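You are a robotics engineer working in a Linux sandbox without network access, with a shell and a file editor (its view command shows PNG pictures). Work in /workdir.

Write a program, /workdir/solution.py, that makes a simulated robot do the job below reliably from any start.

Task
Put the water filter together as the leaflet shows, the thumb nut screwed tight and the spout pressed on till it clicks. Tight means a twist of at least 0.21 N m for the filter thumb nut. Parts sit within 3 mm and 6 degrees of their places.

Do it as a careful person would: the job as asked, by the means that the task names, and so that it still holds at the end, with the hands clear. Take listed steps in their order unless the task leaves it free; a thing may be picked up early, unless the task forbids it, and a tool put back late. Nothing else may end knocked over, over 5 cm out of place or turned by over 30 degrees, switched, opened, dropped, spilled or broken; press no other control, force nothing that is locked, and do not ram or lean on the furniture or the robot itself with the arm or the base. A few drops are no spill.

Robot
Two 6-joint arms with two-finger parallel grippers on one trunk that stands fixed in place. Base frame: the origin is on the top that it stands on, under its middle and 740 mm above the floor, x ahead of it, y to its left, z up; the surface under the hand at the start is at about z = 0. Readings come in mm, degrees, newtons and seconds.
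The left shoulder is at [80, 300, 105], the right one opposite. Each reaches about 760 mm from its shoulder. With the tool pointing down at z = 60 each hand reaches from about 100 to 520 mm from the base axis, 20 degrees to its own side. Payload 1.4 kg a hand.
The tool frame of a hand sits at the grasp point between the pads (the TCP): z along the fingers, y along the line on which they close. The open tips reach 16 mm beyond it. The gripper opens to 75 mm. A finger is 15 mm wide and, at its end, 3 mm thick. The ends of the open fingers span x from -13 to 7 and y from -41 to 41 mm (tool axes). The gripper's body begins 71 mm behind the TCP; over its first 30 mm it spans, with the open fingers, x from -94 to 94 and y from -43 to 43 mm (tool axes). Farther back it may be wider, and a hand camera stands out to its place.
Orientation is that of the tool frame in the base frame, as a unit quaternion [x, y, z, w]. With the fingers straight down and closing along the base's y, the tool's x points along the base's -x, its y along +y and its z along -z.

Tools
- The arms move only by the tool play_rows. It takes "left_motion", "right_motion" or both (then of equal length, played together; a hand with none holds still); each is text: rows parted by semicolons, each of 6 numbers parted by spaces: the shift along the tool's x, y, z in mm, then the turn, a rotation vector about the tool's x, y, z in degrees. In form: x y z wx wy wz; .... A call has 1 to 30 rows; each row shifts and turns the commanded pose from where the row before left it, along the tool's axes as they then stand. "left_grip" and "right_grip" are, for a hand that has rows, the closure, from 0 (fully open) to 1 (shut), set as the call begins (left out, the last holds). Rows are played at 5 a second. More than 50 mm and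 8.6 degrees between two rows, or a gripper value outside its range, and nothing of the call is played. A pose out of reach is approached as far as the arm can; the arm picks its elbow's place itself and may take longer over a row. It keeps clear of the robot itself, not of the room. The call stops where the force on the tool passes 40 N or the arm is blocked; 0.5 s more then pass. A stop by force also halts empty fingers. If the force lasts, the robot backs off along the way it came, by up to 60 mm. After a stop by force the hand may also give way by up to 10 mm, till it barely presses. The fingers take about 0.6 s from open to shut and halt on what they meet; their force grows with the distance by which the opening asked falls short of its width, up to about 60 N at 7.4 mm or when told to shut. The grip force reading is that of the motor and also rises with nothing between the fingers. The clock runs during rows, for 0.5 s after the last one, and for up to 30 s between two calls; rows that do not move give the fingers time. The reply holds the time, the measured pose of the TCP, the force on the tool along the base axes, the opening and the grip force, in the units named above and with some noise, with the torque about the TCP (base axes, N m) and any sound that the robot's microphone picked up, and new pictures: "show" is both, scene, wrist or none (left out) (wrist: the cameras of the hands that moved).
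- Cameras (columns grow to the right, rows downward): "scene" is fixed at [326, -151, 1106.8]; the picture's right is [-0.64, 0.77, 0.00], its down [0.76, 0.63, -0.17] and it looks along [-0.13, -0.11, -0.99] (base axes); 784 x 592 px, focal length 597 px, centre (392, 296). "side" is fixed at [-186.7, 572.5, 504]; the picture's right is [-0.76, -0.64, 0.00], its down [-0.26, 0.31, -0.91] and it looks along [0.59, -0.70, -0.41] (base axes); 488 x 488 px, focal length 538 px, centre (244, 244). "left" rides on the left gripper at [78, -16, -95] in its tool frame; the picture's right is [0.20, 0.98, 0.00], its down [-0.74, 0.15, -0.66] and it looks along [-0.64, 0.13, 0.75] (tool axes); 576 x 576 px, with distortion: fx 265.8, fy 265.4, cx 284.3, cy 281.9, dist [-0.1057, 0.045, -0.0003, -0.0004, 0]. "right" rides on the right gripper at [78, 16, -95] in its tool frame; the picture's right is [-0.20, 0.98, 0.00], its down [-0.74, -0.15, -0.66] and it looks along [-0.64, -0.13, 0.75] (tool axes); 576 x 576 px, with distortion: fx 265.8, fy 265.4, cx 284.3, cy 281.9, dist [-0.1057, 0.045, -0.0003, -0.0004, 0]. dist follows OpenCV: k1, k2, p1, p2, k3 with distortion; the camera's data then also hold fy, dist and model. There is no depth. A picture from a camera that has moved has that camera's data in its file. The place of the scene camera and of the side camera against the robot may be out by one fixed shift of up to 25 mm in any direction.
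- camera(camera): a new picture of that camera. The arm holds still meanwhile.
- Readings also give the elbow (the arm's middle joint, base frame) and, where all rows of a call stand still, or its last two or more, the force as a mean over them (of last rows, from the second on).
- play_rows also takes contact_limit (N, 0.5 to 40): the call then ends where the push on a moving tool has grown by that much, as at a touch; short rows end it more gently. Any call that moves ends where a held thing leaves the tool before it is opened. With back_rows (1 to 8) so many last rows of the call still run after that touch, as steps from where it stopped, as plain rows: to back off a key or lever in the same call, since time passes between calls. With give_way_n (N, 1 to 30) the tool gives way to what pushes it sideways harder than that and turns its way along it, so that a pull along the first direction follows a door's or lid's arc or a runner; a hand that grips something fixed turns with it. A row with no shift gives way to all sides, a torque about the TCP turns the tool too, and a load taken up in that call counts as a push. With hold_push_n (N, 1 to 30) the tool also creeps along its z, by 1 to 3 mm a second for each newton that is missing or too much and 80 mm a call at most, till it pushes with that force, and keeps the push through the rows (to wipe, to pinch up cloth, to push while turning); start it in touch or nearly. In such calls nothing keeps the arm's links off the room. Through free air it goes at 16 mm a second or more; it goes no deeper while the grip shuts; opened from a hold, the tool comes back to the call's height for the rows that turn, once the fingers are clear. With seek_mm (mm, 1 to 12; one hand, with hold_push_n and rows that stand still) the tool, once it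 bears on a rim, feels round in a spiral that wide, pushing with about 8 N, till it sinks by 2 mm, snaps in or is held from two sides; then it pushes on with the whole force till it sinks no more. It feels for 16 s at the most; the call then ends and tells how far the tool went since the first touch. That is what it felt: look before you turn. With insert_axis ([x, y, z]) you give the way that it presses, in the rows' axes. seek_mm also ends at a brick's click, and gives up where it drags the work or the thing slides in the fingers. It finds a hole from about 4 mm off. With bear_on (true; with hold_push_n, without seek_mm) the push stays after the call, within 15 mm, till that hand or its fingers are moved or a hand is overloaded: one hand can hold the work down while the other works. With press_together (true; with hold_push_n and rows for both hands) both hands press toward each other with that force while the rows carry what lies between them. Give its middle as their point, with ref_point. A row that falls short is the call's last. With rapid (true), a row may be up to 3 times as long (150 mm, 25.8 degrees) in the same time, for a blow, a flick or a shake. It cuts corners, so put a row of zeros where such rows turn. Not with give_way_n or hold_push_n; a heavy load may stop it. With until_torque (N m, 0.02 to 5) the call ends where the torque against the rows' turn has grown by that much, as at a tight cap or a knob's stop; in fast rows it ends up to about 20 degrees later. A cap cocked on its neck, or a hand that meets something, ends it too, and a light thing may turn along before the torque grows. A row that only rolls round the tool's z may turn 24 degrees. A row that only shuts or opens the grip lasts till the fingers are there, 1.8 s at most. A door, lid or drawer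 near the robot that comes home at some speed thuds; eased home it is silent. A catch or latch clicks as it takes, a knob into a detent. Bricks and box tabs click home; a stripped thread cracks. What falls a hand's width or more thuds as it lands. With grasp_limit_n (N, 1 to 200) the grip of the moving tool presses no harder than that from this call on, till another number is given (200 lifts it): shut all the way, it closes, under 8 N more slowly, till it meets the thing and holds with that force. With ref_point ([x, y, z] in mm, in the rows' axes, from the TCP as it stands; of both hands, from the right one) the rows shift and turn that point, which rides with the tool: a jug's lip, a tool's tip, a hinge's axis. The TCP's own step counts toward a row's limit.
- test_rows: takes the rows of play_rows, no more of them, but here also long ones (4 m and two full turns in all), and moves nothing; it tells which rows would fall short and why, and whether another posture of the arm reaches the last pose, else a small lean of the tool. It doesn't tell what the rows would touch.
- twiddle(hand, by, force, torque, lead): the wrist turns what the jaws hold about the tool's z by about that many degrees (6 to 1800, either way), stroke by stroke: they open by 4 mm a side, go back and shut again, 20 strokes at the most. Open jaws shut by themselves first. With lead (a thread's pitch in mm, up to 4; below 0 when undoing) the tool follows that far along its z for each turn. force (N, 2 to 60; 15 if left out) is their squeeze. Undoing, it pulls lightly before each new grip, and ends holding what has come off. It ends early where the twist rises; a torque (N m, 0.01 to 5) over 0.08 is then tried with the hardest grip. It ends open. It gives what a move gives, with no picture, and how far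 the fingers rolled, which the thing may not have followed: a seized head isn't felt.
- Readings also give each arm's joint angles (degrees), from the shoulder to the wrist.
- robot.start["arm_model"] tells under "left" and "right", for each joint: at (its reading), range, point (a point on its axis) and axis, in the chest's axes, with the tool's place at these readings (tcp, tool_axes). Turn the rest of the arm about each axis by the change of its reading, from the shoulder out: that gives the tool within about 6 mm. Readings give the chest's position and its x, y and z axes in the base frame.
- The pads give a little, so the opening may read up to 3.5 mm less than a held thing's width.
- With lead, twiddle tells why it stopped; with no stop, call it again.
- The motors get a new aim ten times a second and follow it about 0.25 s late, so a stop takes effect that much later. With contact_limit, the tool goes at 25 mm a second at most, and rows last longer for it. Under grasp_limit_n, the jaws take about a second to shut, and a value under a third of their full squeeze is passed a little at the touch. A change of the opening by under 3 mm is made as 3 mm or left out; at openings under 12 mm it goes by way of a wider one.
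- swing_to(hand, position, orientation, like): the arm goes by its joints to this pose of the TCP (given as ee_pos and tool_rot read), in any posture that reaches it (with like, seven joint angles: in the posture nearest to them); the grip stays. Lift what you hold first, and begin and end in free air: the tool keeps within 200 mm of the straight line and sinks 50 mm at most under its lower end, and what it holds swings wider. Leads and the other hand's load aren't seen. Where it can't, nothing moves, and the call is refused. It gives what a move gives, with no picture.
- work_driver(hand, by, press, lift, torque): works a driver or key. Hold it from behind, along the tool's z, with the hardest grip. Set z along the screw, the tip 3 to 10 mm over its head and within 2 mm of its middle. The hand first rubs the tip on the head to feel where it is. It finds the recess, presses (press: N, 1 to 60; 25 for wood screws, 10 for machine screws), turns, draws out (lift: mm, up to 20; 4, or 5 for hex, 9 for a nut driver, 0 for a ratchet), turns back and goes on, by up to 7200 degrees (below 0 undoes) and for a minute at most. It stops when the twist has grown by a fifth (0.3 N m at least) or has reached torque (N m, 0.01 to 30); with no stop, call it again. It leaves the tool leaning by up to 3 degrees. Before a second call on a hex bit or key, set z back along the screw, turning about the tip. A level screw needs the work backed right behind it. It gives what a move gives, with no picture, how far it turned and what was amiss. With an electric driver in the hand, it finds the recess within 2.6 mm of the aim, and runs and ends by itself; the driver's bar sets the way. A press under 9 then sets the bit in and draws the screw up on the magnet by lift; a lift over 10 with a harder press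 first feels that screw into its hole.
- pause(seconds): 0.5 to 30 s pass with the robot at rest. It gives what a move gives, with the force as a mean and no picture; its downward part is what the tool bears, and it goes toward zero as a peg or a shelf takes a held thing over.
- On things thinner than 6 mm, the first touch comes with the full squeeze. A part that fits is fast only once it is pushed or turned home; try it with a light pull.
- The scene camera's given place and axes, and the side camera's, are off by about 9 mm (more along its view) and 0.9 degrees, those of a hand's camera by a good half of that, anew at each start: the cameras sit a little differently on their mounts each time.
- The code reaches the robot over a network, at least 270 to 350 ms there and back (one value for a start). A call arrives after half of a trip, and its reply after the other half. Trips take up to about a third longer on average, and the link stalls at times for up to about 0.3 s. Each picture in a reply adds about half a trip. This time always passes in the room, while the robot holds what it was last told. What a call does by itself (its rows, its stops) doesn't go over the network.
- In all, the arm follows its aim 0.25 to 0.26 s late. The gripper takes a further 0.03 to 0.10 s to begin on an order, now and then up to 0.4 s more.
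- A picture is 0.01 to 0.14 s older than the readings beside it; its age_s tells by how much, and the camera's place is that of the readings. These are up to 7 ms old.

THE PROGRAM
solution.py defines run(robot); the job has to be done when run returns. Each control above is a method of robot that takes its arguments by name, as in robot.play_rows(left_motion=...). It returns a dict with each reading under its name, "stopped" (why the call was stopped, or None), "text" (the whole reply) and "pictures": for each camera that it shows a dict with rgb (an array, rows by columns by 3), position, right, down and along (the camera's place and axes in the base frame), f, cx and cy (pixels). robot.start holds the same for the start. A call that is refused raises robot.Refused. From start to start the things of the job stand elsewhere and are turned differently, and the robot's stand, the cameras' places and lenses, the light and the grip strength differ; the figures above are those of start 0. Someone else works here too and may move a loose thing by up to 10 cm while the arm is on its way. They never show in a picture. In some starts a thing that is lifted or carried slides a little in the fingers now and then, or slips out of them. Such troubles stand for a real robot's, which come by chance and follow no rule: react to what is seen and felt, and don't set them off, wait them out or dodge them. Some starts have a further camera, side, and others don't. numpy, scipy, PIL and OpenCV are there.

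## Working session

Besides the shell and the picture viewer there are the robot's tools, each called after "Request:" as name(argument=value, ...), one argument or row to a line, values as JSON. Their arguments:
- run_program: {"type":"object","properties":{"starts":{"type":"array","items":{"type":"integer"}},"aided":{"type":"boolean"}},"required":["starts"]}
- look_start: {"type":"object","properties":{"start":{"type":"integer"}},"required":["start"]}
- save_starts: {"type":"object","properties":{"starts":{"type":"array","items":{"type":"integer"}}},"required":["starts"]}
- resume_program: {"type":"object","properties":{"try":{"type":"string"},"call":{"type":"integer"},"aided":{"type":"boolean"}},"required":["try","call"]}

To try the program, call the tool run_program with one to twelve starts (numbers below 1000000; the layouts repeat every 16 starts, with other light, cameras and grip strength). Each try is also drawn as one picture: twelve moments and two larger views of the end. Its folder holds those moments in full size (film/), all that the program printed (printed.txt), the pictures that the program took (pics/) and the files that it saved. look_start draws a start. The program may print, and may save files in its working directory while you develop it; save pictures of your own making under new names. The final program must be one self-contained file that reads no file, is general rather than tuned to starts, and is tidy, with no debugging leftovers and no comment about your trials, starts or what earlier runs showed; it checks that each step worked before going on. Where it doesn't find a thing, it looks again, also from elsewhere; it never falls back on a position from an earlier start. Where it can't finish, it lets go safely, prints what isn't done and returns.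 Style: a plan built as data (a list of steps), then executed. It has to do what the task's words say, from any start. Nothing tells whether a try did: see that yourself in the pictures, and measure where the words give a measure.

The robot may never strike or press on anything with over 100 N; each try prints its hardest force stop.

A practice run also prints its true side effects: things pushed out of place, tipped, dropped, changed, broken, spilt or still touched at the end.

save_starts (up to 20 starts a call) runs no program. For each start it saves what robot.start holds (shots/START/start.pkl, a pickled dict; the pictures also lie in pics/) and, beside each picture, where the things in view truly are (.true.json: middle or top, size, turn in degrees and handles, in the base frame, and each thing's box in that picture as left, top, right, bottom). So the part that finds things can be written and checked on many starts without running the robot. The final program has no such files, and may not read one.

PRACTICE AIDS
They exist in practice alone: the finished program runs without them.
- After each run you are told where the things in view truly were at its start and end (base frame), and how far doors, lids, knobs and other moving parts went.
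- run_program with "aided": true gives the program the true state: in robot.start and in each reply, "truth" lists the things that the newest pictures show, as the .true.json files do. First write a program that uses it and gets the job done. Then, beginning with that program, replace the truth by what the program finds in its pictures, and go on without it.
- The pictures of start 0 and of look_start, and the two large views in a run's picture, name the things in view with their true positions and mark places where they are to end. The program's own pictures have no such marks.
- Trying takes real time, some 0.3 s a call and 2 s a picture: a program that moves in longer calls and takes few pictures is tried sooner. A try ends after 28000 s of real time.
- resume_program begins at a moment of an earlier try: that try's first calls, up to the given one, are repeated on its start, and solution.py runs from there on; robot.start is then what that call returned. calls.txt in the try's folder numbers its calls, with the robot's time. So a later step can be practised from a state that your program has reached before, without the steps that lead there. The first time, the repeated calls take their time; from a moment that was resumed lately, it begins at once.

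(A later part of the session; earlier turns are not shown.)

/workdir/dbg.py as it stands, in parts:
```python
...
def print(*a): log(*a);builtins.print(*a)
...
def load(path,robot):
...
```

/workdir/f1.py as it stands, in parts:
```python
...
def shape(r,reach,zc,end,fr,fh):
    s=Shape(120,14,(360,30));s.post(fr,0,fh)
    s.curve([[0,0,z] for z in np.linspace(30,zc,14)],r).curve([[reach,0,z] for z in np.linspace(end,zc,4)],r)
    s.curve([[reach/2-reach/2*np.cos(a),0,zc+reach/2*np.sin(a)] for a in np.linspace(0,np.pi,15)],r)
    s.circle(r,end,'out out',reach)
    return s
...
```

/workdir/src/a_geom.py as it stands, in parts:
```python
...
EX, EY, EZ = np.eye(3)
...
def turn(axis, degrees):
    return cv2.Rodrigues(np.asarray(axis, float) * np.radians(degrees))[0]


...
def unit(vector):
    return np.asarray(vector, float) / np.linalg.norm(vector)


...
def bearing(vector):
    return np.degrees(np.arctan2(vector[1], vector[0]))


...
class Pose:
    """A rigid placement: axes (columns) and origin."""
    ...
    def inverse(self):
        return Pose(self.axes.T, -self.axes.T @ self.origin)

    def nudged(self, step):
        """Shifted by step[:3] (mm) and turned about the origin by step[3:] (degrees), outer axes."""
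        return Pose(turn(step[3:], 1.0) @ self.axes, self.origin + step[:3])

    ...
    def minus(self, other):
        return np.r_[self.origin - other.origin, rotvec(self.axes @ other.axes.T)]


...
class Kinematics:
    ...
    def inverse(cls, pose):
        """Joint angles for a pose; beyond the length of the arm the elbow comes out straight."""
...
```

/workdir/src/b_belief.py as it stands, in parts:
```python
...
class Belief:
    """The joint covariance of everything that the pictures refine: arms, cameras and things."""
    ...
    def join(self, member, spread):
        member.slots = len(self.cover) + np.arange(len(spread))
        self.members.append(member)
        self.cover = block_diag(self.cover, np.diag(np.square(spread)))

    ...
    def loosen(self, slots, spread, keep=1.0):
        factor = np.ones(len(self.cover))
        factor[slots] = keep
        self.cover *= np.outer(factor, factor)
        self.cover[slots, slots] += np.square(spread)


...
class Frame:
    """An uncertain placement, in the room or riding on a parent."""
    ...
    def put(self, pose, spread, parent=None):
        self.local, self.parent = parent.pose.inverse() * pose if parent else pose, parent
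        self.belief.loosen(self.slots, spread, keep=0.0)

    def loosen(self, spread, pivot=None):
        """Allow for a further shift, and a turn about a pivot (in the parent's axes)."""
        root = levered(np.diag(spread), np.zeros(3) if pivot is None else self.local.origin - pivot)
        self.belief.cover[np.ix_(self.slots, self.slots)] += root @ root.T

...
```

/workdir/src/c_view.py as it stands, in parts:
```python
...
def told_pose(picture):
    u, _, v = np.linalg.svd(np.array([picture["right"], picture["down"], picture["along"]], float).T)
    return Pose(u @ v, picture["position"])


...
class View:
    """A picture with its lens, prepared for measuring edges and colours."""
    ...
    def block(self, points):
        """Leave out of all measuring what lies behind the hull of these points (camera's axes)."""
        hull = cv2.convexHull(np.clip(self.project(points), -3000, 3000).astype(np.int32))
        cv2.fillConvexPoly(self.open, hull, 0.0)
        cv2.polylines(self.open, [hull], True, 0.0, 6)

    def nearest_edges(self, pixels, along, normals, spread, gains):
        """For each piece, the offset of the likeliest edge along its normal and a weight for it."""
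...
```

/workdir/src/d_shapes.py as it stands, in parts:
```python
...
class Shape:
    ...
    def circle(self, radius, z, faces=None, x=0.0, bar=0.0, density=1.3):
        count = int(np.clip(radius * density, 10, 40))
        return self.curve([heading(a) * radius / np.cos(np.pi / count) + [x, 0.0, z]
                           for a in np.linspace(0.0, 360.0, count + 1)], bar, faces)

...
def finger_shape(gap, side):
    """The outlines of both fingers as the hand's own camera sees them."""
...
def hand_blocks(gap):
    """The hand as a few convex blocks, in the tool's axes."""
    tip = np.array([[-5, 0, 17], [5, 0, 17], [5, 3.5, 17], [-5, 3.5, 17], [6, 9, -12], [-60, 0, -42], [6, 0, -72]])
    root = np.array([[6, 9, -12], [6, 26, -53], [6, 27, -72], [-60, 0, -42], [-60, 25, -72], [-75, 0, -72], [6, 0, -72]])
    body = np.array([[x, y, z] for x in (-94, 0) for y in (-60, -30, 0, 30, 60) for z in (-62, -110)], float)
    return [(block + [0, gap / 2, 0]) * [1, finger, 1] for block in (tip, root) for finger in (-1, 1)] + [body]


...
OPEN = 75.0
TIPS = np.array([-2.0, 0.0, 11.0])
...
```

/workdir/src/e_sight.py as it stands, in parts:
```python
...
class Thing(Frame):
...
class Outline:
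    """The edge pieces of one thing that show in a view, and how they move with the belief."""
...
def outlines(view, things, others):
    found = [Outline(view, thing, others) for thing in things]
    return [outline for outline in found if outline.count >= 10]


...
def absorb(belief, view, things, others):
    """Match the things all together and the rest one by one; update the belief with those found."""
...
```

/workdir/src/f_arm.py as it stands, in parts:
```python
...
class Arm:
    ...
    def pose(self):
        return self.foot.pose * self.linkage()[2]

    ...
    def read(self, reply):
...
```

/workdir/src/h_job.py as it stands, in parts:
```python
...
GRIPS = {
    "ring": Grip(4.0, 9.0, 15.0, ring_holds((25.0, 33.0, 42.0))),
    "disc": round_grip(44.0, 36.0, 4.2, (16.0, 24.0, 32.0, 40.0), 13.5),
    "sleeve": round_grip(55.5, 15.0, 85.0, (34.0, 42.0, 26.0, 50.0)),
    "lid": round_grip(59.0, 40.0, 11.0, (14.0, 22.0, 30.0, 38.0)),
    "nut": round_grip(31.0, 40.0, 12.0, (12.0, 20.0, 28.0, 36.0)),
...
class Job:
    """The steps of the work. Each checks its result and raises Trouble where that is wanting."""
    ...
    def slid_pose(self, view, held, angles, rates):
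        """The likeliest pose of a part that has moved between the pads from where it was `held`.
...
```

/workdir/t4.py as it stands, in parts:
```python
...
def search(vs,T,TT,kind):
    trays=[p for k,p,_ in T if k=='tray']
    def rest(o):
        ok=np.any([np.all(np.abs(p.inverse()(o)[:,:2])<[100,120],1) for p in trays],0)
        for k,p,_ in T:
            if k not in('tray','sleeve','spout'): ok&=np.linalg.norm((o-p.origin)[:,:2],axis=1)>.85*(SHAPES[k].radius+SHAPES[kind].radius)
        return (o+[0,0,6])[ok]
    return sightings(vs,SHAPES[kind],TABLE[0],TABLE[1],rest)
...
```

```bash
cd /workdir && python3 - <<'EOF'
import json,numpy as np
np.set_printoptions(precision=1,suppress=True)
P={}
for k in (276,279,282):
    d=json.load(open(f'runs/054_start147/pics/{k}_left.json'))
    R=np.array([d['right'],d['down'],d['along']]).T
    # nut foot: about pixel (292,228), 142 mm deep
    P[k]=np.array(d['position'])+R@np.array([(292-284)/266,(228-282)/265,1])*139
    print(k,P[k])
u=np.array([346-60,79-300,0.]);u/=np.linalg.norm(u)
print('279->282 radial',(P[282]-P[279])@u,'z',(P[282]-P[279])[2],'276->279',(P[279]-P[276])@u,(P[279]-P[276])[2])
EOF
python3 - <<'EOF'
import glob,re,numpy as np
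for f in sorted(glob.glob('/workdir/runs/0[345]*/log.txt')):
    step=''
    for l in open(f):
        if l.startswith('== step'): step=' '.join(l.split()[3:8])
        m=re.search(r'slid\? (\w+) ([\d.]+) -> ([\d.]+) \[(.*)\]',l)
        if m and 'sleeve' not in step and 'spout' not in step:
            a,b=float(m[2]),float(m[3]);v=np.array(m[4].split(),float)
            if b>=max(.62,a+.1)+.002*np.linalg.norm(v[3:]): print(f[14:-8],step,m[1],a,b,v)
EOF
```

```text
276 [346.2  89.1 175.6]
279 [346.   88.7 162.3]
282 [343.5  90.7 155.4]
279->282 radial -3.2539442038765065 z -6.919268960136151 276->279 0.13125849767622716 -13.356466687473386
031_start33 fit the seal ring call True 0.67 0.81 [0.  0.2 0.1 1.8 0.6 0.1]
031_start33 fit the second strainer disc True 0.57 0.81 [-2.  -0.4  3.7  0.3 -1.6  0. ]
031_start39 fit the seal ring call True 0.58 0.71 [-3.6 -0.   8.   3.3  1.1  0.2]
031_start41 fit the resin cartridge call True 0.4 0.76 [ 1.2  0.1  6.  -0.6 -1.9  0.1]
033_start106 fit the resin cartridge call True 0.62 0.81 [-0.5 -0.2  2.3  0.2  1.   0. ]
033_start119 fit the first strainer disc True 0.59 0.9 [ 4.4  0.5 -6.9 -0.3  3.1  0.1]
033_start20 fit the seal ring call True 0.58 0.76 [-0.  -0.1  0.4 -2.4  0.1  0.1]
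033_start38 fit the seal ring call True 0.47 0.95 [ 2.1  0.6 -5.6  3.7  1.9 -0. ]
033_start38 fit the second strainer disc True 0.68 0.85 [-1.5 -0.2  2.3  0.2 -1.2 -0.1]
033_start47 fit the seal ring call True 0.59 0.71 [-4.8  0.3  9.9 -0.7 -2.4  0.2]
035_start42 set the thumb nut on True 0.59 0.79 [ 3.5 -0.2 -0.5  0.  15.4  0. ]
035_start42 set the thumb nut on True 0.63 0.79 [ 1.9 -0.2  0.2 -0.1 10.6 -0.1]
036_start42 set the thumb nut on True 0.55 0.69 [ 1.4 -0.1 -4.5  0.1 -7.3 -0.1]
037_start101 fit the resin cartridge call True 0.67 0.85 [-0.8 -0.   1.9 -0.1  0.2  0.1]
037_start103 set the thumb nut on True 0.5 0.65 [ 0.  -0.1 -2.3  0.5 13.3 -0.8]
037_start104 set the thumb nut on True 0.53 0.68 [ 5.1  0.1 -6.  -0.2  5.3  0.1]
039_start48 fit the lid call 191 True 0.41 0.86 [ 3.7 -0.2  8.6  0.2 -0.3 -0.1]
048_start222 fit the lid call 209 True 0.47 0.68 [-3.1 -0.1  2.  -1.2 -0.3  0.5]
051_start77 fit the mineral cartridge call True 0.54 0.68 [-0.8 -0.1  1.5 -0.2  0.2 -0.1]
051_start84 fit the seal ring call True 0.47 0.83 [ 1.8 -0.1 -4.1 -1.6  1.3  0.1]
051_start86 fit the first strainer disc True 0.67 0.86 [-1.6 -0.5  2.6  0.3 -1.  -0.1]
052_start121 fit the mineral cartridge call True 0.69 0.83 [-1.  -0.2  1.5  0.3 -1.2 -0.4]
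052_start123 fit the seal ring call True 0.65 0.86 [0.5 0.6 0.7 3.1 0.3 0. ]
052_start127 fit the mineral cartridge call True 0.63 0.74 [-0.7 -0.1  1.1  0.1  0.  -0. ]
052_start128 set the thumb nut on True 0.61 0.77 [-1.7 -0.2  1.7 -0.2 -1.4 -0.3]
052_start99 fit the carbon cartridge call True 0.34 0.86 [ 2.  -0.2  4.9  0.6  0.4 -0.1]
```

```bash
cd /workdir && cat t66.py | head -60; cat > t67.py <<'EOF'
import glob,re,pickle,sys
src=''.join(open(f).read() for f in sorted(glob.glob('/workdir/src/*.py')))
exec(src)
def note(*a): pass
np.set_printoptions(suppress=True,linewidth=200,precision=2)
def nut_views(pat='0[45]*'):
    for f in sorted(glob.glob('/workdir/runs/%s/log.txt'%pat)):
        on=False;held=False;ids=[]
        for l in open(f):
            if l.startswith('== step'): on=l.startswith('== step 10')
            if not on: continue
            if l.strip().startswith('gap'): held=True
            if l.strip().startswith('look') and held: ids.append(int(l.split()[1]))
            if l.strip().startswith('seat'): held=False; ids=ids[:-1]; break
        if ids: yield f[:-8],ids
def load_view(d,k):
    pic,R,o,op,things,_=pickle.load(open('%s/v%03d.pkl'%(d,k),'rb'))
    b=Belief();root=Frame(b,Pose(),np.zeros(6));cam=Frame(b,Pose(R,o),np.zeros(6),root)
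    v=View(pic,cam);v.open=np.float32(op)
    nut=[Pose(a,p) for kind,a,p,_ in things if kind=='nut'][0]
    return b,v,nut
if __name__=='__main__':
    tiles=[]
    for d,ids in list(nut_views('05[12]*'))[:24]:
        b,v,p=load_view(d,ids[1]);t=Thing(b,'nut',p,np.zeros(6));v.in_front=t
        l=Outline(v,t,[t]);o,w=v.nearest_edges(l.pixels,l.along,l.normals,.8,t.shape.gains)
        c=l.pixels.mean(0).astype(int);im=(255*(v.rgb[c[1]-40:c[1]+40,c[0]-40:c[0]+40]/255)**.45).astype(np.uint8)
        im=cv2.resize(im,None,fx=4,fy=4,interpolation=cv2.INTER_CUBIC)
        for q,oo,ww in zip(l.pixels,o,w):
            cv2.circle(im,tuple(((q-c+40+.375)*4).astype(int)),2,(0,255,0) if abs(oo)<.96 and ww>.5 else (255,0,0) if abs(oo)>=.96 and ww>.3 else (0,128,255),-1)
        tiles.append(im)
    cv2.imwrite('v/a.png',np.vstack([np.hstack(tiles[i:i+6]) for i in range(0,24,6)])[...,::-1])
EOF
OMP_NUM_THREADS=1 python3 t67.py
```

```text
import pickle,numpy as np,itertools,collections
for kind in ('spout','sleeve'):
    L=pickle.load(open('/tmp/t65_%s.pkl'%kind,'rb'))
    G=collections.defaultdict(list)
    for r,n,s,m0,m1,e,c in L: G[r,s].append((m0,m1,c))
    print(kind)
    for (a,b,a2,b2) in [(.72,.25,9,9),(.72,.25,.62,.15),(.72,.25,.6,.12),(.72,.25,.55,.1),(.72,.25,.5,.08),(.72,.25,.45,.05)]:
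        out=[]
        for s in (0.,9.,14.,19.):
            good=bad=n=0
            for (r,ss),ls in G.items():
                if ss!=s: continue
                n+=1;prev=None
                for m0,m1,c in ls:
                    if c is None: prev=None;continue
                    pen=0.002*np.linalg.norm(c[3:])
                    strong=m1>=max(a,m0+b)+pen;weak=m1>=max(a2,m0+b2)+pen
                    if strong or weak and prev is not None and np.linalg.norm((c-prev)[:3])<3.5:
                        ok=abs(c[2])<4 and np.hypot(*c[:2])<3
                        good+=ok;bad+=not ok;break
                    prev=c if weak else None
            out.append('%d: %d/%d bad %d'%(s,good,n,bad))
        print((a,b,a2,b2),out)
```

View /workdir/v/a.png

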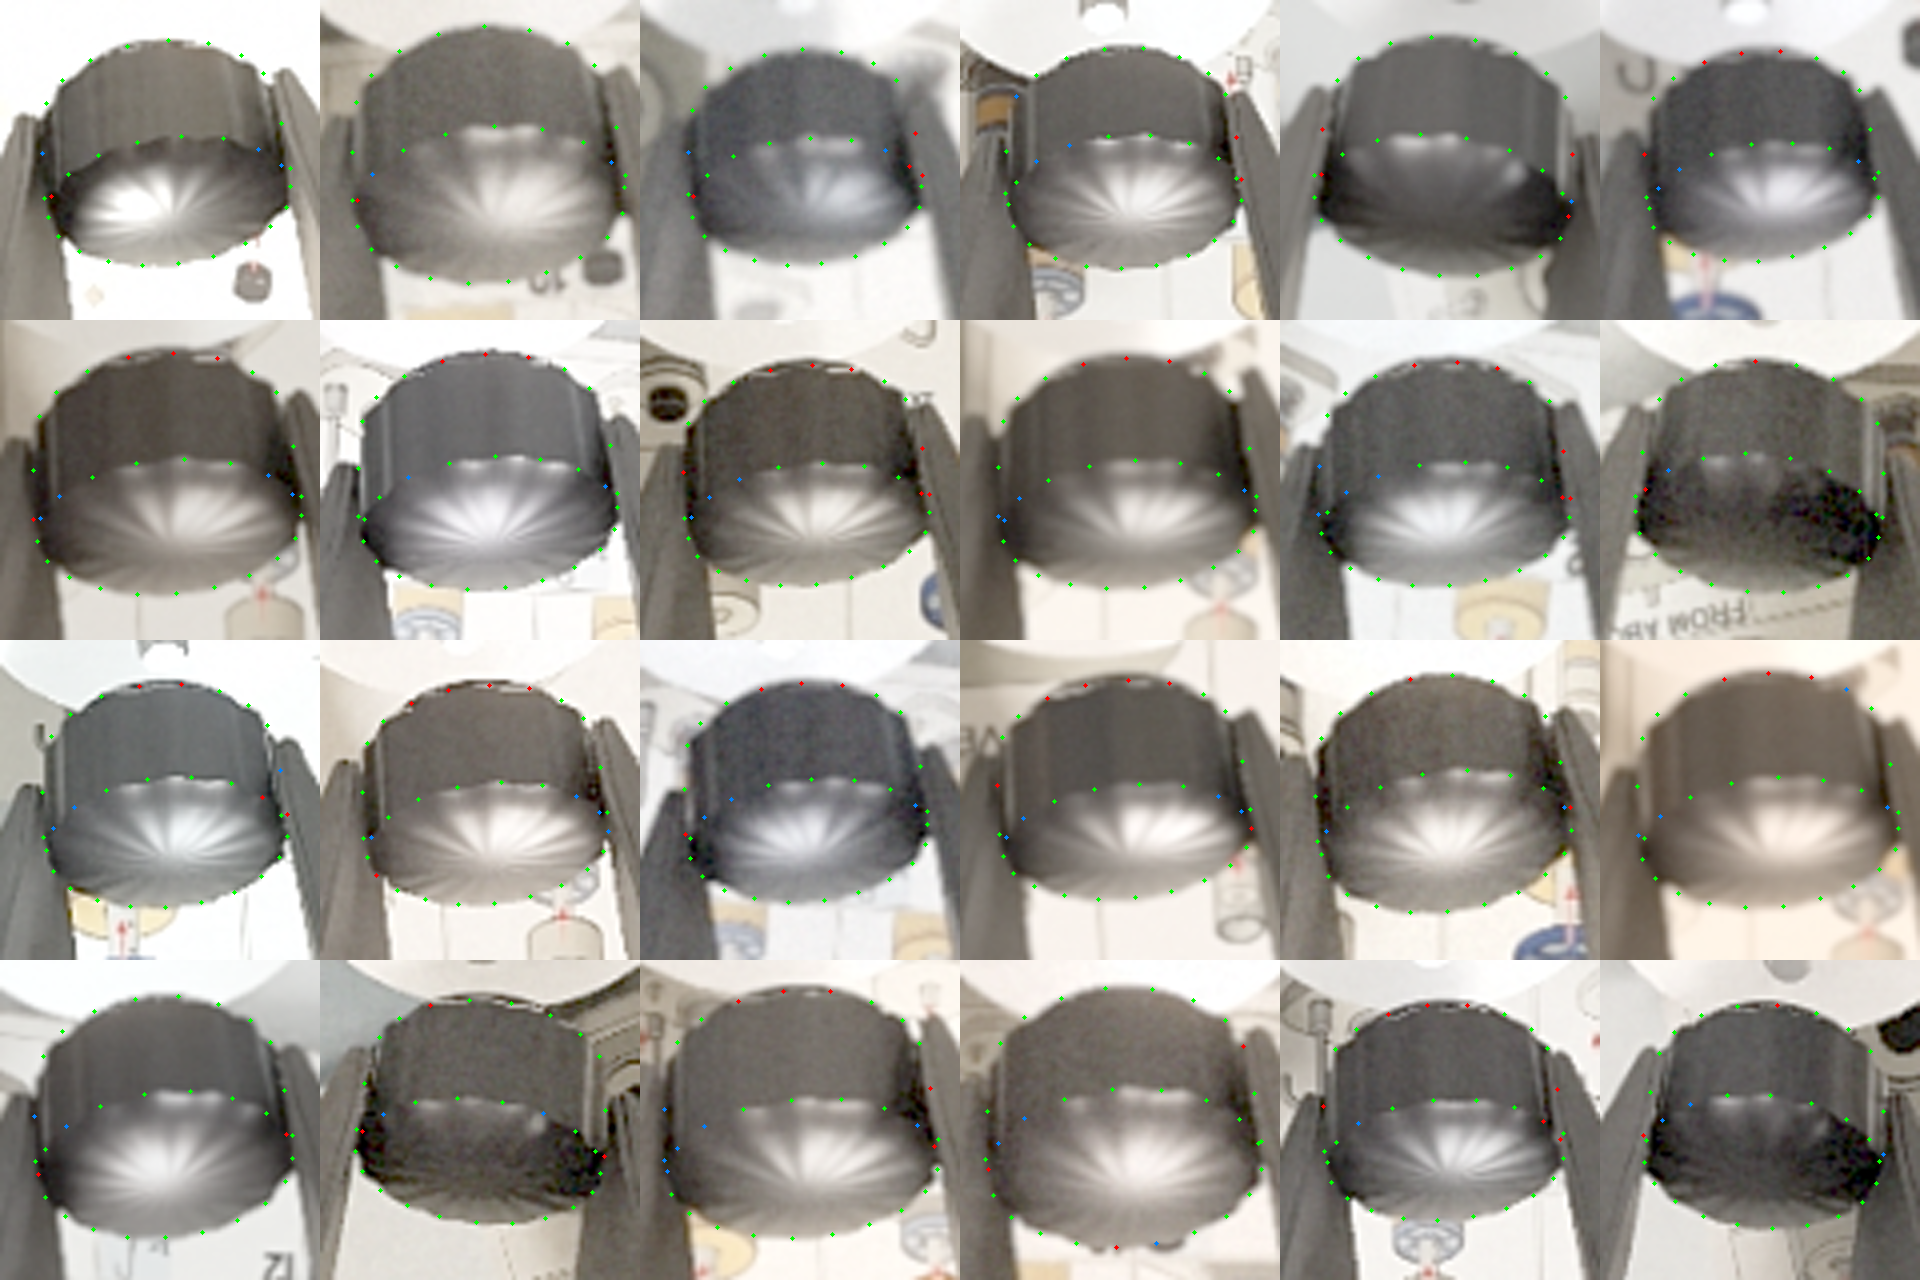

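```bash
cd /workdir && cat > t68.py <<'EOF'
exec(open('t67.py').read().split("if __name__")[0])
import types
def mount(side):
    R=np.array([[0.2*side,0.98,0],[-0.74,0.15*side,-0.66],[-0.64,0.13*side,0.75]]).T
    u,_,v=np.linalg.svd(R);return Pose(u@v,[78,-16*side,-95])
def trial(d,k,slide,swing,rng):
    pic,R,o,op,things,_=pickle.load(open('%s/v%03d.pkl'%(d,k),'rb'))
    side=1 if glob.glob('%s/o%03d_l.jpg'%(d,k)) else -1
    b=Belief();arm=Frame(b,Pose(R,o)*mount(side).inverse(),np.zeros(6));cam=Frame(b,mount(side),np.zeros(6),arm)
    v=View(pic,cam);v.open=np.float32(op)
    true=[Pose(a,p) for kind,a,p,_ in things if kind=='nut'][0]
    loc=arm.pose.inverse()*Pose(None,slide*EZ+rng.normal(size=3)*.2)*true
    loc=Pose(turn(EY,swing),TIPS)*Pose(None,-TIPS)*loc
    t=Thing(b,'nut',loc,np.zeros(6),arm);v.in_front=t;arm.held=t
    t.loosen(np.array([.8,.3,.7,.7,1.9,.7]),TIPS)
    absorb(b,v,[t],[t]);f0,m0=t.found,t.match
    U=turn(EZ,bearing(true.origin-o)).T
    e=lambda:np.r_[U@(t.pose.origin-true.origin),(U@t.pose.minus(true)[3:])[1]]
    e0=e()
    job=types.SimpleNamespace(arm=arm)
    angles=np.arange(-15.,16,5) if f0 else np.arange(-75.,76,5)
    out=[]
    for rates,sp in (((.004,.004,0.),[1.5,.6,1.5,1.2,3.,1.2]),((.003,.015,.02),[1.,.6,1.,1.2,2.,1.2])):
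        t.put(Job.slid_pose(job,v,loc,angles,rates),sp,arm);absorb(b,v,[t],[t]);out.append((t.match,e()))
    return f0,m0,e0,out
part=int(sys.argv[1]);rng=np.random.default_rng(part);L=[]
for i,(d,ids) in enumerate(nut_views('0[45]*')):
    if i%2!=part: continue
    for j,k in enumerate(ids[:4]):
        for slide,swing in [(0,0)]+([(3,0),(6,0),(0,12),(4,-8)] if j==1 else []):
            try: L.append((d,k,slide,swing)+trial(d,k,slide,swing,rng))
            except FileNotFoundError: pass
pickle.dump(L,open('/tmp/t68_%d.pkl'%part,'wb'));print(len(L))
EOF
time (OMP_NUM_THREADS=1 timeout 560 python3 t68.py 0 & OMP_NUM_THREADS=1 timeout 560 python3 t68.py 1; wait)
cat > t69.py <<'EOF'
import pickle,numpy as np
np.set_printoptions(suppress=True,linewidth=200,precision=2)
L=sum((pickle.load(open('/tmp/t68_%d.pkl'%p,'rb')) for p in (0,1)),[])
for case in [(0,0),(3,0),(6,0),(0,12),(4,-8)]:
    S=[l for l in L if l[2:4]==case];m0=np.array([l[5] for l in S]);e0=np.array([l[6] for l in S])
    print(case,len(S),'m0 pct',np.percentile(m0,[1,5,25,50,75,95]),'e0 rms',np.sqrt((e0**2).mean(0)))
    for v in (0,1):
        m1=np.array([l[7][v][0] for l in S]);e1=np.array([l[7][v][1] for l in S])
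        for trig,gain in ((.7,.1),(.7,.2),(.6,.15),(.55,.15)):
            acc=(m0<trig)&(m1>=np.maximum(.62,m0+gain)+.002*np.abs(e1[:,3]-e0[:,3]))
            e=np.where(acc[:,None],e1,e0)
            print('   v',v,trig,gain,'acc',acc.sum(),'rms',np.sqrt((e**2).mean(0)),'z<-2.5:',(e[:,2]<-2.5).sum(),'z>2.5',(e[:,2]>2.5).sum(),'|r|>2',(np.abs(e[:,0])>2).sum())
EOF
python3 t69.py
```

```text
112
112
(0, 0) 112 m0 pct [0.67 0.68 0.74 0.79 0.84 0.89] e0 rms [0.17 0.06 0.1  0.15]
   v 0 0.7 0.1 acc 0 rms [0.17 0.06 0.1  0.15] z<-2.5: 0 z>2.5 0 |r|>2 0
   v 0 0.7 0.2 acc 0 rms [0.17 0.06 0.1  0.15] z<-2.5: 0 z>2.5 0 |r|>2 0
   v 0 0.6 0.15 acc 0 rms [0.17 0.06 0.1  0.15] z<-2.5: 0 z>2.5 0 |r|>2 0
   v 0 0.55 0.15 acc 0 rms [0.17 0.06 0.1  0.15] z<-2.5: 0 z>2.5 0 |r|>2 0
   v 1 0.7 0.1 acc 0 rms [0.17 0.06 0.1  0.15] z<-2.5: 0 z>2.5 0 |r|>2 0
   v 1 0.7 0.2 acc 0 rms [0.17 0.06 0.1  0.15] z<-2.5: 0 z>2.5 0 |r|>2 0
   v 1 0.6 0.15 acc 0 rms [0.17 0.06 0.1  0.15] z<-2.5: 0 z>2.5 0 |r|>2 0
   v 1 0.55 0.15 acc 0 rms [0.17 0.06 0.1  0.15] z<-2.5: 0 z>2.5 0 |r|>2 0
(3, 0) 28 m0 pct [0.58 0.61 0.73 0.77 0.82 0.89] e0 rms [1.35 0.16 0.92 0.47]
   v 0 0.7 0.1 acc 2 rms [1.3  0.16 0.89 0.45] z<-2.5: 0 z>2.5 0 |r|>2 1
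   v 0 0.7 0.2 acc 0 rms [1.35 0.16 0.92 0.47] z<-2.5: 0 z>2.5 0 |r|>2 1
   v 0 0.6 0.15 acc 0 rms [1.35 0.16 0.92 0.47] z<-2.5: 0 z>2.5 0 |r|>2 1
   v 0 0.55 0.15 acc 0 rms [1.35 0.16 0.92 0.47] z<-2.5: 0 z>2.5 0 |r|>2 1
   v 1 0.7 0.1 acc 1 rms [1.34 0.16 0.91 0.45] z<-2.5: 0 z>2.5 0 |r|>2 1
   v 1 0.7 0.2 acc 0 rms [1.35 0.16 0.92 0.47] z<-2.5: 0 z>2.5 0 |r|>2 1
   v 1 0.6 0.15 acc 0 rms [1.35 0.16 0.92 0.47] z<-2.5: 0 z>2.5 0 |r|>2 1
   v 1 0.55 0.15 acc 0 rms [1.35 0.16 0.92 0.47] z<-2.5: 0 z>2.5 0 |r|>2 1
(6, 0) 28 m0 pct [0.29 0.33 0.47 0.52 0.62 0.71] e0 rms [2.15 0.4  4.24 1.99]
   v 0 0.7 0.1 acc 12 rms [1.91 0.32 3.61 0.97] z<-2.5: 1 z>2.5 13 |r|>2 9
   v 0 0.7 0.2 acc 7 rms [1.9  0.38 3.83 1.25] z<-2.5: 0 z>2.5 16 |r|>2 12
   v 0 0.6 0.15 acc 9 rms [2.08 0.38 3.67 1.07] z<-2.5: 1 z>2.5 14 |r|>2 12
   v 0 0.55 0.15 acc 7 rms [2.21 0.39 3.73 1.19] z<-2.5: 1 z>2.5 16 |r|>2 14
   v 1 0.7 0.1 acc 18 rms [1.44 0.26 2.95 0.47] z<-2.5: 0 z>2.5 7 |r|>2 5
   v 1 0.7 0.2 acc 12 rms [1.79 0.38 3.32 1.01] z<-2.5: 0 z>2.5 11 |r|>2 10
   v 1 0.6 0.15 acc 13 rms [1.83 0.36 3.14 0.89] z<-2.5: 0 z>2.5 10 |r|>2 10
   v 1 0.55 0.15 acc 11 rms [1.95 0.37 3.2  1.  ] z<-2.5: 0 z>2.5 12 |r|>2 11
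(0, 12) 28 m0 pct [0.32 0.32 0.39 0.45 0.48 0.48] e0 rms [ 2.71  0.43  1.04 11.64]
   v 0 0.7 0.1 acc 5 rms [ 2.57  0.35  1.08 10.78] z<-2.5: 0 z>2.5 0 |r|>2 18
   v 0 0.7 0.2 acc 5 rms [ 2.57  0.35  1.08 10.78] z<-2.5: 0 z>2.5 0 |r|>2 18
   v 0 0.6 0.15 acc 5 rms [ 2.57  0.35  1.08 10.78] z<-2.5: 0 z>2.5 0 |r|>2 18
   v 0 0.55 0.15 acc 5 rms [ 2.57  0.35  1.08 10.78] z<-2.5: 0 z>2.5 0 |r|>2 18
   v 1 0.7 0.1 acc 6 rms [ 2.61  0.35  1.12 10.58] z<-2.5: 0 z>2.5 0 |r|>2 18
   v 1 0.7 0.2 acc 6 rms [ 2.61  0.35  1.12 10.58] z<-2.5: 0 z>2.5 0 |r|>2 18
   v 1 0.6 0.15 acc 6 rms [ 2.61  0.35  1.12 10.58] z<-2.5: 0 z>2.5 0 |r|>2 18
   v 1 0.55 0.15 acc 6 rms [ 2.61  0.35  1.12 10.58] z<-2.5: 0 z>2.5 0 |r|>2 18
(4, -8) 28 m0 pct [0.35 0.37 0.47 0.51 0.55 0.65] e0 rms [0.97 0.18 2.66 6.17]
   v 0 0.7 0.1 acc 18 rms [2.46 0.32 2.26 4.02] z<-2.5: 0 z>2.5 9 |r|>2 12
   v 0 0.7 0.2 acc 10 rms [1.78 0.28 2.33 4.96] z<-2.5: 0 z>2.5 9 |r|>2 6
   v 0 0.6 0.15 acc 14 rms [2.2  0.31 2.32 4.22] z<-2.5: 0 z>2.5 10 |r|>2 9
   v 0 0.55 0.15 acc 11 rms [2.16 0.32 2.41 4.64] z<-2.5: 0 z>2.5 10 |r|>2 8
   v 1 0.7 0.1 acc 19 rms [1.04 0.11 1.75 3.58] z<-2.5: 0 z>2.5 5 |r|>2 2
   v 1 0.7 0.2 acc 15 rms [1.01 0.12 1.94 3.91] z<-2.5: 0 z>2.5 6 |r|>2 1
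   v 1 0.6 0.15 acc 16 rms [1.08 0.12 1.89 3.79] z<-2.5: 0 z>2.5 6 |r|>2 2
   v 1 0.55 0.15 acc 13 rms [1.12 0.13 2.03 4.26] z<-2.5: 0 z>2.5 6 |r|>2 2
real	0m21.414s
user	0m38.623s
sys	0m2.962s
```

```bash
cd /workdir && cat > t70.py <<'EOF'
exec(open('t68.py').read().split("def trial")[0])
import json
from PIL import Image
def setup(k):
    d=json.load(open(f'runs/054_start147/pics/{k}_left.json'));d['rgb']=np.asarray(Image.open(f'runs/054_start147/pics/{k}_left.png').convert('RGB'))
    b=Belief();arm=Frame(b,told_pose(d)*mount(1).inverse(),np.zeros(6));cam=Frame(b,mount(1),[4.5,3.5,5,.35,.35,.35],arm)
    return d,b,arm,cam
# camera mount from open-finger pictures
d,b,arm,cam=setup(266);f=Thing(b,'fingers',Pose(),np.zeros(6),arm,finger_shape(OPEN,1))
for k in (266,302,304):
    d=setup(k)[0];absorb(b,View(d,cam),[f],[]);print(k,f.found,f.match,cam.local.origin)
M=cam.local
hold=None
for k in (274,276,279,282):
    d,b,arm,cam=setup(k);cam.put(arm.pose*M,np.zeros(6),arm)
    v=View(d,cam)
    for blk in hand_blocks(30.7): v.block(M.inverse()(blk))
    if hold is None:
        lean=np.degrees(np.arccos(-arm.pose.axes[2,2]));print('lean',lean)
        hold=GRIPS['nut'].holds[1].inverse()
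    for dep in (-3,-1.5,0,1.5):
        ray=unit(hold.origin-M.origin);loc=Pose(hold.axes,hold.origin+dep*ray)
        t=Thing(b,'nut',loc,np.zeros(6),arm);v.in_front=t;arm.held=t
        t.loosen(np.array([.8,.3,.7,.7,1.9,.7])*(2 if k==274 else 1),TIPS);absorb(b,v,[t],[t]);m0,before=t.match,t.local
        if k==274 and dep==0: new=t.local
        s='%d dep %.1f m0 %.2f %s'%(k,dep,m0,t.local.minus(loc))
        for rates,sp in (((.004,.004,0.),[1.5,.6,1.5,1.2,3.,1.2]),((.003,.015,.02),[1.,.6,1.,1.2,2.,1.2])):
            t.put(Job.slid_pose(types.SimpleNamespace(arm=arm),v,loc,np.arange(-15.,16,5),rates),sp,arm);absorb(b,v,[t],[t]);s+=' | %.2f %s'%(t.match,t.local.minus(before)[[0,2,4]])
        print(s)
    hold=new
EOF
OMP_NUM_THREADS=1 python3 t70.py
```

```text
266 True 0.968421052631579 [ 72.51 -17.53 -96.76]
302 True 0.9894736842105263 [ 72.68 -17.48 -96.63]
304 False 0.19905397814253067 [ 72.68 -17.48 -96.63]
lean 20.29587137902525
274 dep -3.0 m0 0.86 [ 0.51  0.06  2.   -0.    0.41  0.02] | 0.84 [-0.86  1.2  -0.49] | 0.84 [-0.89  1.23 -0.49]
274 dep -1.5 m0 0.82 [ 0.78 -0.    1.38  0.08  0.13 -0.04] | 0.81 [-0.81  1.08 -0.46] | 0.80 [-0.97  1.31 -0.38]
274 dep 0.0 m0 0.84 [ 1.13 -0.11  0.65  0.21 -0.1  -0.14] | 0.81 [-0.28  0.37 -0.18] | 0.81 [-0.38  0.5  -0.22]
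274 dep 1.5 m0 0.81 [ 1.42 -0.2  -0.03  0.26 -0.37 -0.19] | 0.84 [-0.24  0.31 -0.2 ] | 0.84 [-0.53  0.69 -0.34]
276 dep -3.0 m0 0.62 [ 0.19 -0.04  0.5   0.01  1.34  0.  ] | 0.67 [-1.96  2.55 -0.95] | 0.67 [-2.13  2.76 -1.07]
276 dep -1.5 m0 0.66 [ 0.14 -0.01  0.3   0.05  0.94  0.  ] | 0.68 [-1.67  2.08 -0.86] | 0.65 [-2.03  2.54 -1.02]
276 dep 0.0 m0 0.71 [ 0.11 -0.02  0.02  0.08  0.45 -0.04] | 0.68 [-0.71  0.86 -0.25] | 0.68 [-0.99  1.19 -0.39]
276 dep 1.5 m0 0.68 [ 0.04 -0.05 -0.27  0.03  0.14 -0.03] | 0.65 [-0.48  0.56 -0.3 ] | 0.61 [-0.9   1.11 -0.47]
279 dep -3.0 m0 0.69 [ 0.07  0.05  0.4  -0.03  1.3   0.04] | 0.73 [-1.88  2.73 -0.85] | 0.73 [-2.01  2.91 -0.93]
279 dep -1.5 m0 0.71 [ 0.04  0.08  0.26 -0.03  0.82  0.04] | 0.73 [-1.5   2.11 -0.61] | 0.70 [-1.8   2.53 -0.8 ]
279 dep 0.0 m0 0.76 [ 0.03  0.01  0.04  0.06  0.42 -0.03] | 0.73 [-0.62  0.86 -0.14] | 0.73 [-0.85  1.16 -0.3 ]
279 dep 1.5 m0 0.73 [ 0.07 -0.04 -0.27  0.03  0.24 -0.03] | 0.73 [-0.33  0.45 -0.26] | 0.70 [-0.78  1.07 -0.44]
282 dep -3.0 m0 0.73 [-0.13 -0.07  0.64  0.07  0.81 -0.02] | 0.87 [-2.46  3.34 -1.32] | 0.83 [-1.15  1.6  -0.48]
282 dep -1.5 m0 0.77 [-0.17  0.04  0.42  0.12  0.49 -0.03] | 0.84 [-0.84  1.19 -0.65] | 0.84 [-0.87  1.23 -0.62]
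282 dep 0.0 m0 0.84 [-0.1   0.03  0.07  0.1  -0.   -0.05] | 0.86 [-0.5   0.69 -0.17] | 0.87 [-0.71  0.99 -0.25]
282 dep 1.5 m0 0.83 [-0.01  0.01 -0.31 -0.05 -0.21 -0.01] | 0.86 [ 0.24 -0.33  0.06] | 0.84 [ 0.08 -0.12 -0.11]
```

```bash
cd /workdir && ls runs/052_start128/pics | grep png | sed -n 72,82p | tr '\n' ' '; cat > t71.py <<'EOF'
exec(open('t70.py').read().split("hold=None")[0])
hold=GRIPS['nut'].holds[1].inverse().nudged(np.array([1.2,-.1,.7,.2,0,0]))
tiles=[]
for k in (266,276,279,282,285):
    d,b,arm,cam=setup(k);cam.put(arm.pose*M,np.zeros(6),arm)
    v=View(d,cam);gap={266:75,285:47}.get(k,30.7)
    for blk in hand_blocks(gap): v.block(M.inverse()(blk))
    best=None
    for yaw in ([y for y in range(120,220,10)] if k==266 else [0]):
        b=Belief();arm=Frame(b,told_pose(d)*mount(1).inverse(),np.zeros(6));cam=Frame(b,M,np.zeros(6),arm);v.camera=cam;v.eye=cam.pose
        base=Thing(b,'base',Pose(turn(EZ,yaw),[346,84,0]) if k==266 else B,[7,7,7,2,2,5] if k==266 else [2,2,2,.5,.5,.5])
        st=[Thing(b,kind,Pose(None,z*EZ),[.3,.3,.3,.3,.3,0],base) for kind,z in [('lid',136),('mineral cartridge',103),('disc',96),('resin cartridge',66),('disc',59)]]
        T=[base]+st;others=list(T)
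        if gap<40:
            nut=Thing(b,'nut',hold,[.8,.3,.7,.7,1.5,.7],arm);v.in_front=nut;T.append(nut)
        absorb(b,v,T,T)
        sc=base.match+st[0].match
        if best is None or sc>best[0]: best=(sc,base.pose,[round(t.match,2) for t in T],st[0].pose,cam,T)
    B=best[1];U=turn(EZ,bearing(B.origin-[60,300,0])).T;v.camera=best[4]
    print(k,best[2],B.origin,np.degrees(B.axes[:2,2]))
    if gap<40:
        rel=B.inverse()*nut.pose;Y=U@turn(EZ,bearing(B.axes[:,0]))
        print('   nut rel',Y@rel.origin,'tilt',np.degrees(Y@rel.axes[:,2])[:2],'lid',Y@B.inverse()(best[3].origin))
    im=cv2.resize((255*(v.rgb/255)**.7).astype(np.uint8),None,fx=3,fy=3,interpolation=cv2.INTER_CUBIC)
    for l in outlines(v,best[5],best[5]):
        for p in l.pixels: cv2.circle(im,tuple(((p+.33)*3).astype(int)),2,(255,0,0),-1)
    tiles.append(im[:880,670:1150])
cv2.imwrite('v/a.png',np.hstack(tiles[:4])[...,::-1])
EOF
OMP_NUM_THREADS=1 python3 t71.py
```

```text
238_right.png 240_right.png 242_right.png 246_right.png 250_right.png 252_right.png 254_right.png 258_right.png 261_right.png 263_right.png 265_right.png 266 True 0.968421052631579 [ 72.51 -17.53 -96.76]
302 True 0.9894736842105263 [ 72.68 -17.48 -96.63]
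304 False 0.19905397814253067 [ 72.68 -17.48 -96.63]
266 [np.float64(0.91), np.float64(0.95), np.float64(0.83), np.float64(0.79), np.float64(0.84), np.float64(0.86)] [349.52  94.68  -1.69] [ 0.41 -2.86]
276 [np.float64(0.85), np.float64(0.91), 0.0, np.float64(0.77), np.float64(0.88), np.float64(0.73), np.float64(0.71)] [347.22  92.11  -0.31] [ 0.39 -2.67]
   nut rel [ -0.18   0.62 183.26] tilt [0.36 0.12] lid [  0.23  -0.19 136.1 ]
279 [np.float64(0.87), np.float64(0.9), 0.0, np.float64(0.77), np.float64(0.9), np.float64(0.72), np.float64(0.76)] [347.78  91.95  -0.54] [ 0.35 -2.73]
   nut rel [  0.02  -0.17 170.11] tilt [1.34 0.36] lid [  0.27  -0.14 136.13]
282 [np.float64(0.88), np.float64(0.98), np.float64(0.8), np.float64(0.96), np.float64(0.88), np.float64(0.75), np.float64(0.84)] [348.41  91.5   -1.27] [ 0.35 -2.76]
   nut rel [ -4.4   -0.01 164.23] tilt [-3.92  0.73] lid [  0.21   0.01 136.1 ]
285 [np.float64(0.79), np.float64(0.76), np.float64(0.95), np.float64(0.81), np.float64(0.91), np.float64(0.66)] [347.94  93.7   -1.21] [ 0.37 -2.82]
```

View /workdir/v/a.png

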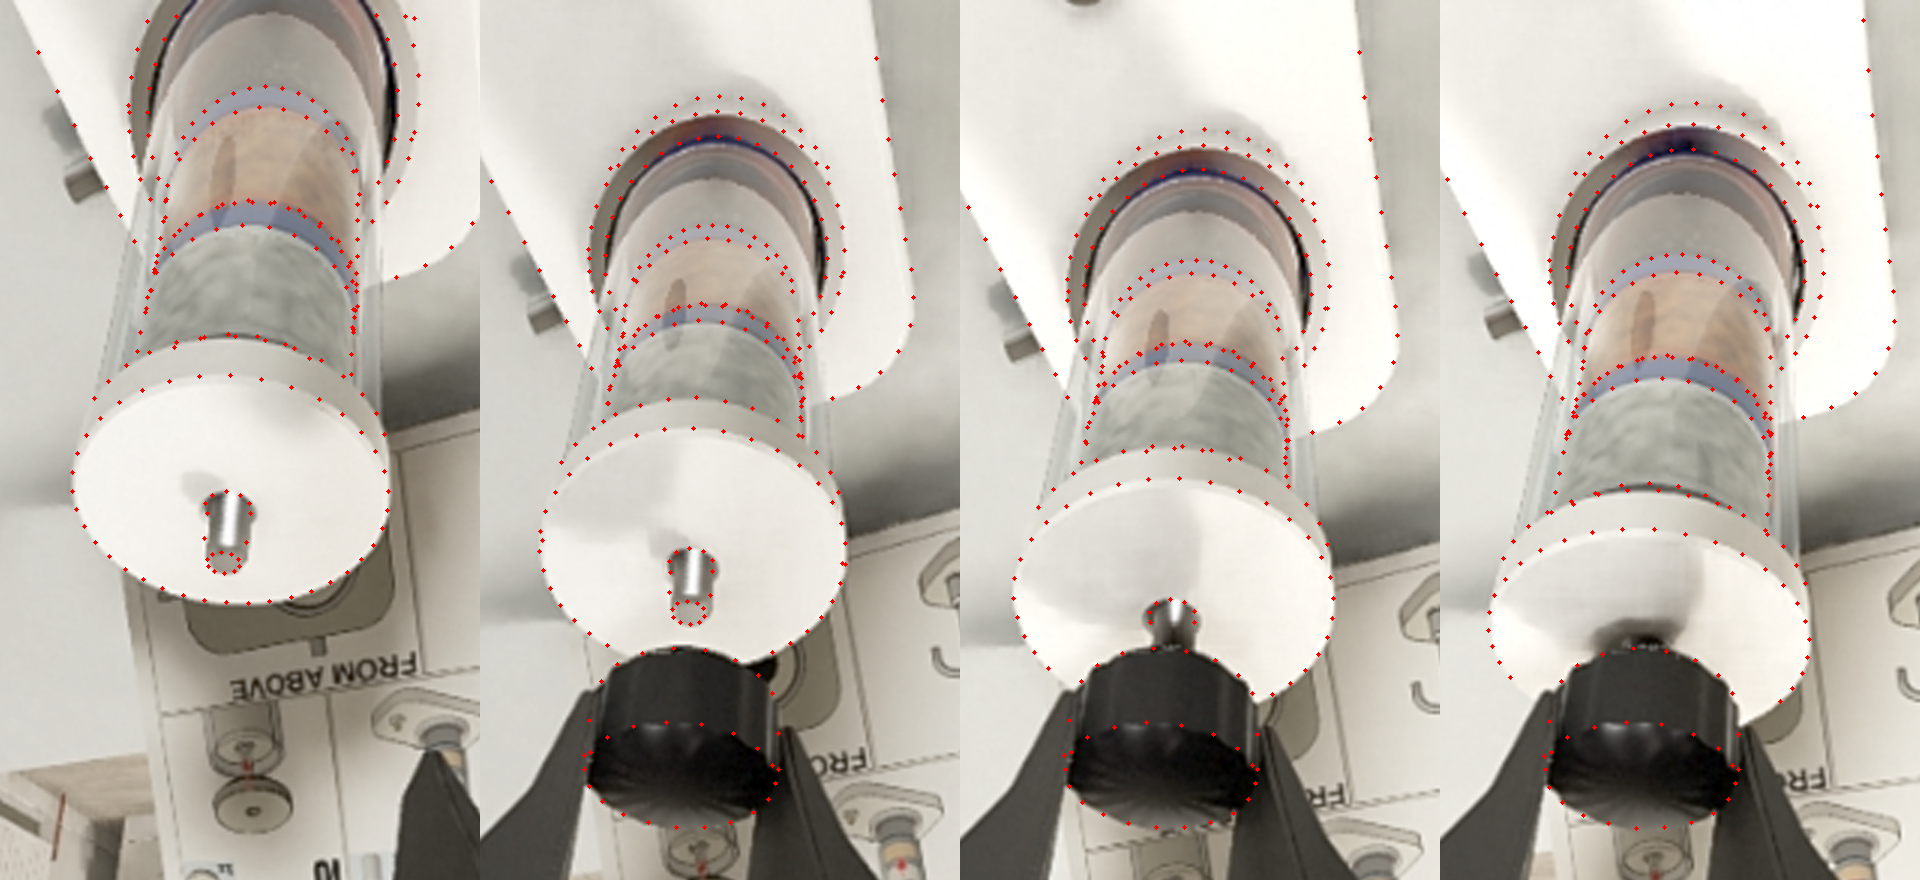

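```bash
cd /workdir && cat > t72.py <<'EOF'
exec(open('t70.py').read().split("hold=None")[0])
hold=GRIPS['nut'].holds[1].inverse().nudged(np.array([1.2,-.1,.7,.2,0,0]))
rng=np.random.default_rng(0)
d,b,arm,cam=setup(279);cam.put(arm.pose*M,np.zeros(6),arm);v=View(d,cam)
for blk in hand_blocks(30.7): v.block(M.inverse()(blk))
U=turn(EZ,bearing(arm.pose.axes[:,2])).T
t=Thing(b,'nut',hold,np.zeros(6),arm);v.in_front=t;arm.held=t
for i in range(24):
    ray=unit(hold.origin-M.origin);loc=Pose(turn(EY,rng.normal()*1.5),TIPS)*Pose(None,-TIPS)*Pose(hold.axes@turn(EZ,rng.uniform(0,360)),hold.origin+rng.normal()*1.2*ray)
    t.put(arm.pose*loc,np.zeros(6),arm);t.loosen(np.array([.8,.3,.7,.7,1.9,.7]),TIPS);absorb(b,v,[t],[t]);m0,before=t.match,t.pose
    s='m0 %.2f'%m0
    for rates,sp in (((.004,.004,0.),[1.5,.6,1.5,1.2,3.,1.2]),((.003,.015,.02),[1.,.6,1.,1.2,2.,1.2])):
        t.put(Job.slid_pose(types.SimpleNamespace(arm=arm),v,loc,np.arange(-15.,16,5),rates),sp,arm);absorb(b,v,[t],[t]);e=t.pose.minus(before);s+=' | %.2f %s %.1f'%(t.match,(U@e[:3])[[0,2]],(U@e[3:])[1])
    print(s)
EOF
OMP_NUM_THREADS=1 python3 t72.py
```

```text
266 True 0.968421052631579 [ 72.51 -17.53 -96.76]
302 True 0.9894736842105263 [ 72.68 -17.48 -96.63]
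304 False 0.19905397814253067 [ 72.68 -17.48 -96.63]
m0 0.77 | 0.74 [-0.08  0.05] 0.0 | 0.77 [-0.03  0.02] 0.0
m0 0.74 | 0.82 [ 0.66 -0.43] -0.5 | 0.80 [-0.03  0.04] -0.0
m0 0.77 | 0.71 [ 2.72 -1.96] -1.8 | 0.52 [ 3.74 -3.7 ] 0.3
m0 0.81 | 0.78 [ 0.95 -0.86] 0.1 | 0.81 [-0.67  0.32] 1.1
m0 0.74 | 0.81 [ 1.66 -1.45] 0.2 | 0.70 [-1.1  0. ] 3.0
m0 0.80 | 0.79 [ 1.12 -0.92] -0.1 | 0.82 [ 0.41 -0.49] 0.6
m0 0.77 | 0.73 [ 0.85 -0.66] -0.2 | 0.73 [ 1.09 -0.87] -0.2
m0 0.78 | 0.78 [-0.04  0.06] -0.2 | 0.78 [-0.16  0.11] 0.1
m0 0.74 | 0.73 [ 1.79 -1.41] -0.7 | 0.73 [ 1.1 -0.9] -0.3
m0 0.73 | 0.70 [ 1.01 -1.02] 0.5 | 0.70 [ 1.22 -0.93] -0.5
m0 0.77 | 0.74 [ 1.1  -0.92] -0.0 | 0.70 [ 1.45 -1.55] 0.8
m0 0.76 | 0.73 [ 0.71 -0.5 ] -0.3 | 0.73 [ 1.   -0.76] -0.2
m0 0.77 | 0.48 [ 2.63 -3.42] 2.4 | 0.71 [ 1.33 -1.  ] -1.7
m0 0.77 | 0.77 [-0.52  0.48] -0.2 | 0.77 [-0.38  0.32] -0.0
m0 0.76 | 0.76 [ 0.68 -0.47] -0.5 | 0.79 [ 0.87 -0.63] -0.5
m0 0.69 | 0.77 [ 1.69 -3.53] 4.6 | 0.81 [ 1.73 -3.57] 4.6
m0 0.77 | 0.76 [-0.09  0.12] -0.1 | 0.77 [-0.27  0.2 ] 0.0
m0 0.77 | 0.81 [ 0.14 -0.26] 0.8 | 0.77 [-0.78  0.29] 1.6
m0 0.74 | 0.61 [ 2.9  -3.74] 2.7 | 0.77 [-0.73  0.33] 1.4
m0 0.81 | 0.76 [ 1.04 -0.79] -0.4 | 0.77 [ 1.12 -0.89] -0.4
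m0 0.77 | 0.76 [-1.02  0.63] 0.9 | 0.80 [-1.    0.51] 1.3
m0 0.79 | 0.74 [ 0.37 -0.45] 0.7 | 0.77 [-0.87  0.3 ] 1.6
m0 0.77 | 0.71 [ 1.34 -0.97] -1.1 | 0.77 [-0.24  0.2 ] 0.0
m0 0.68 | 0.74 [-0.11 -0.08] 1.7 | 0.74 [ 0.17 -0.37] 1.9
```

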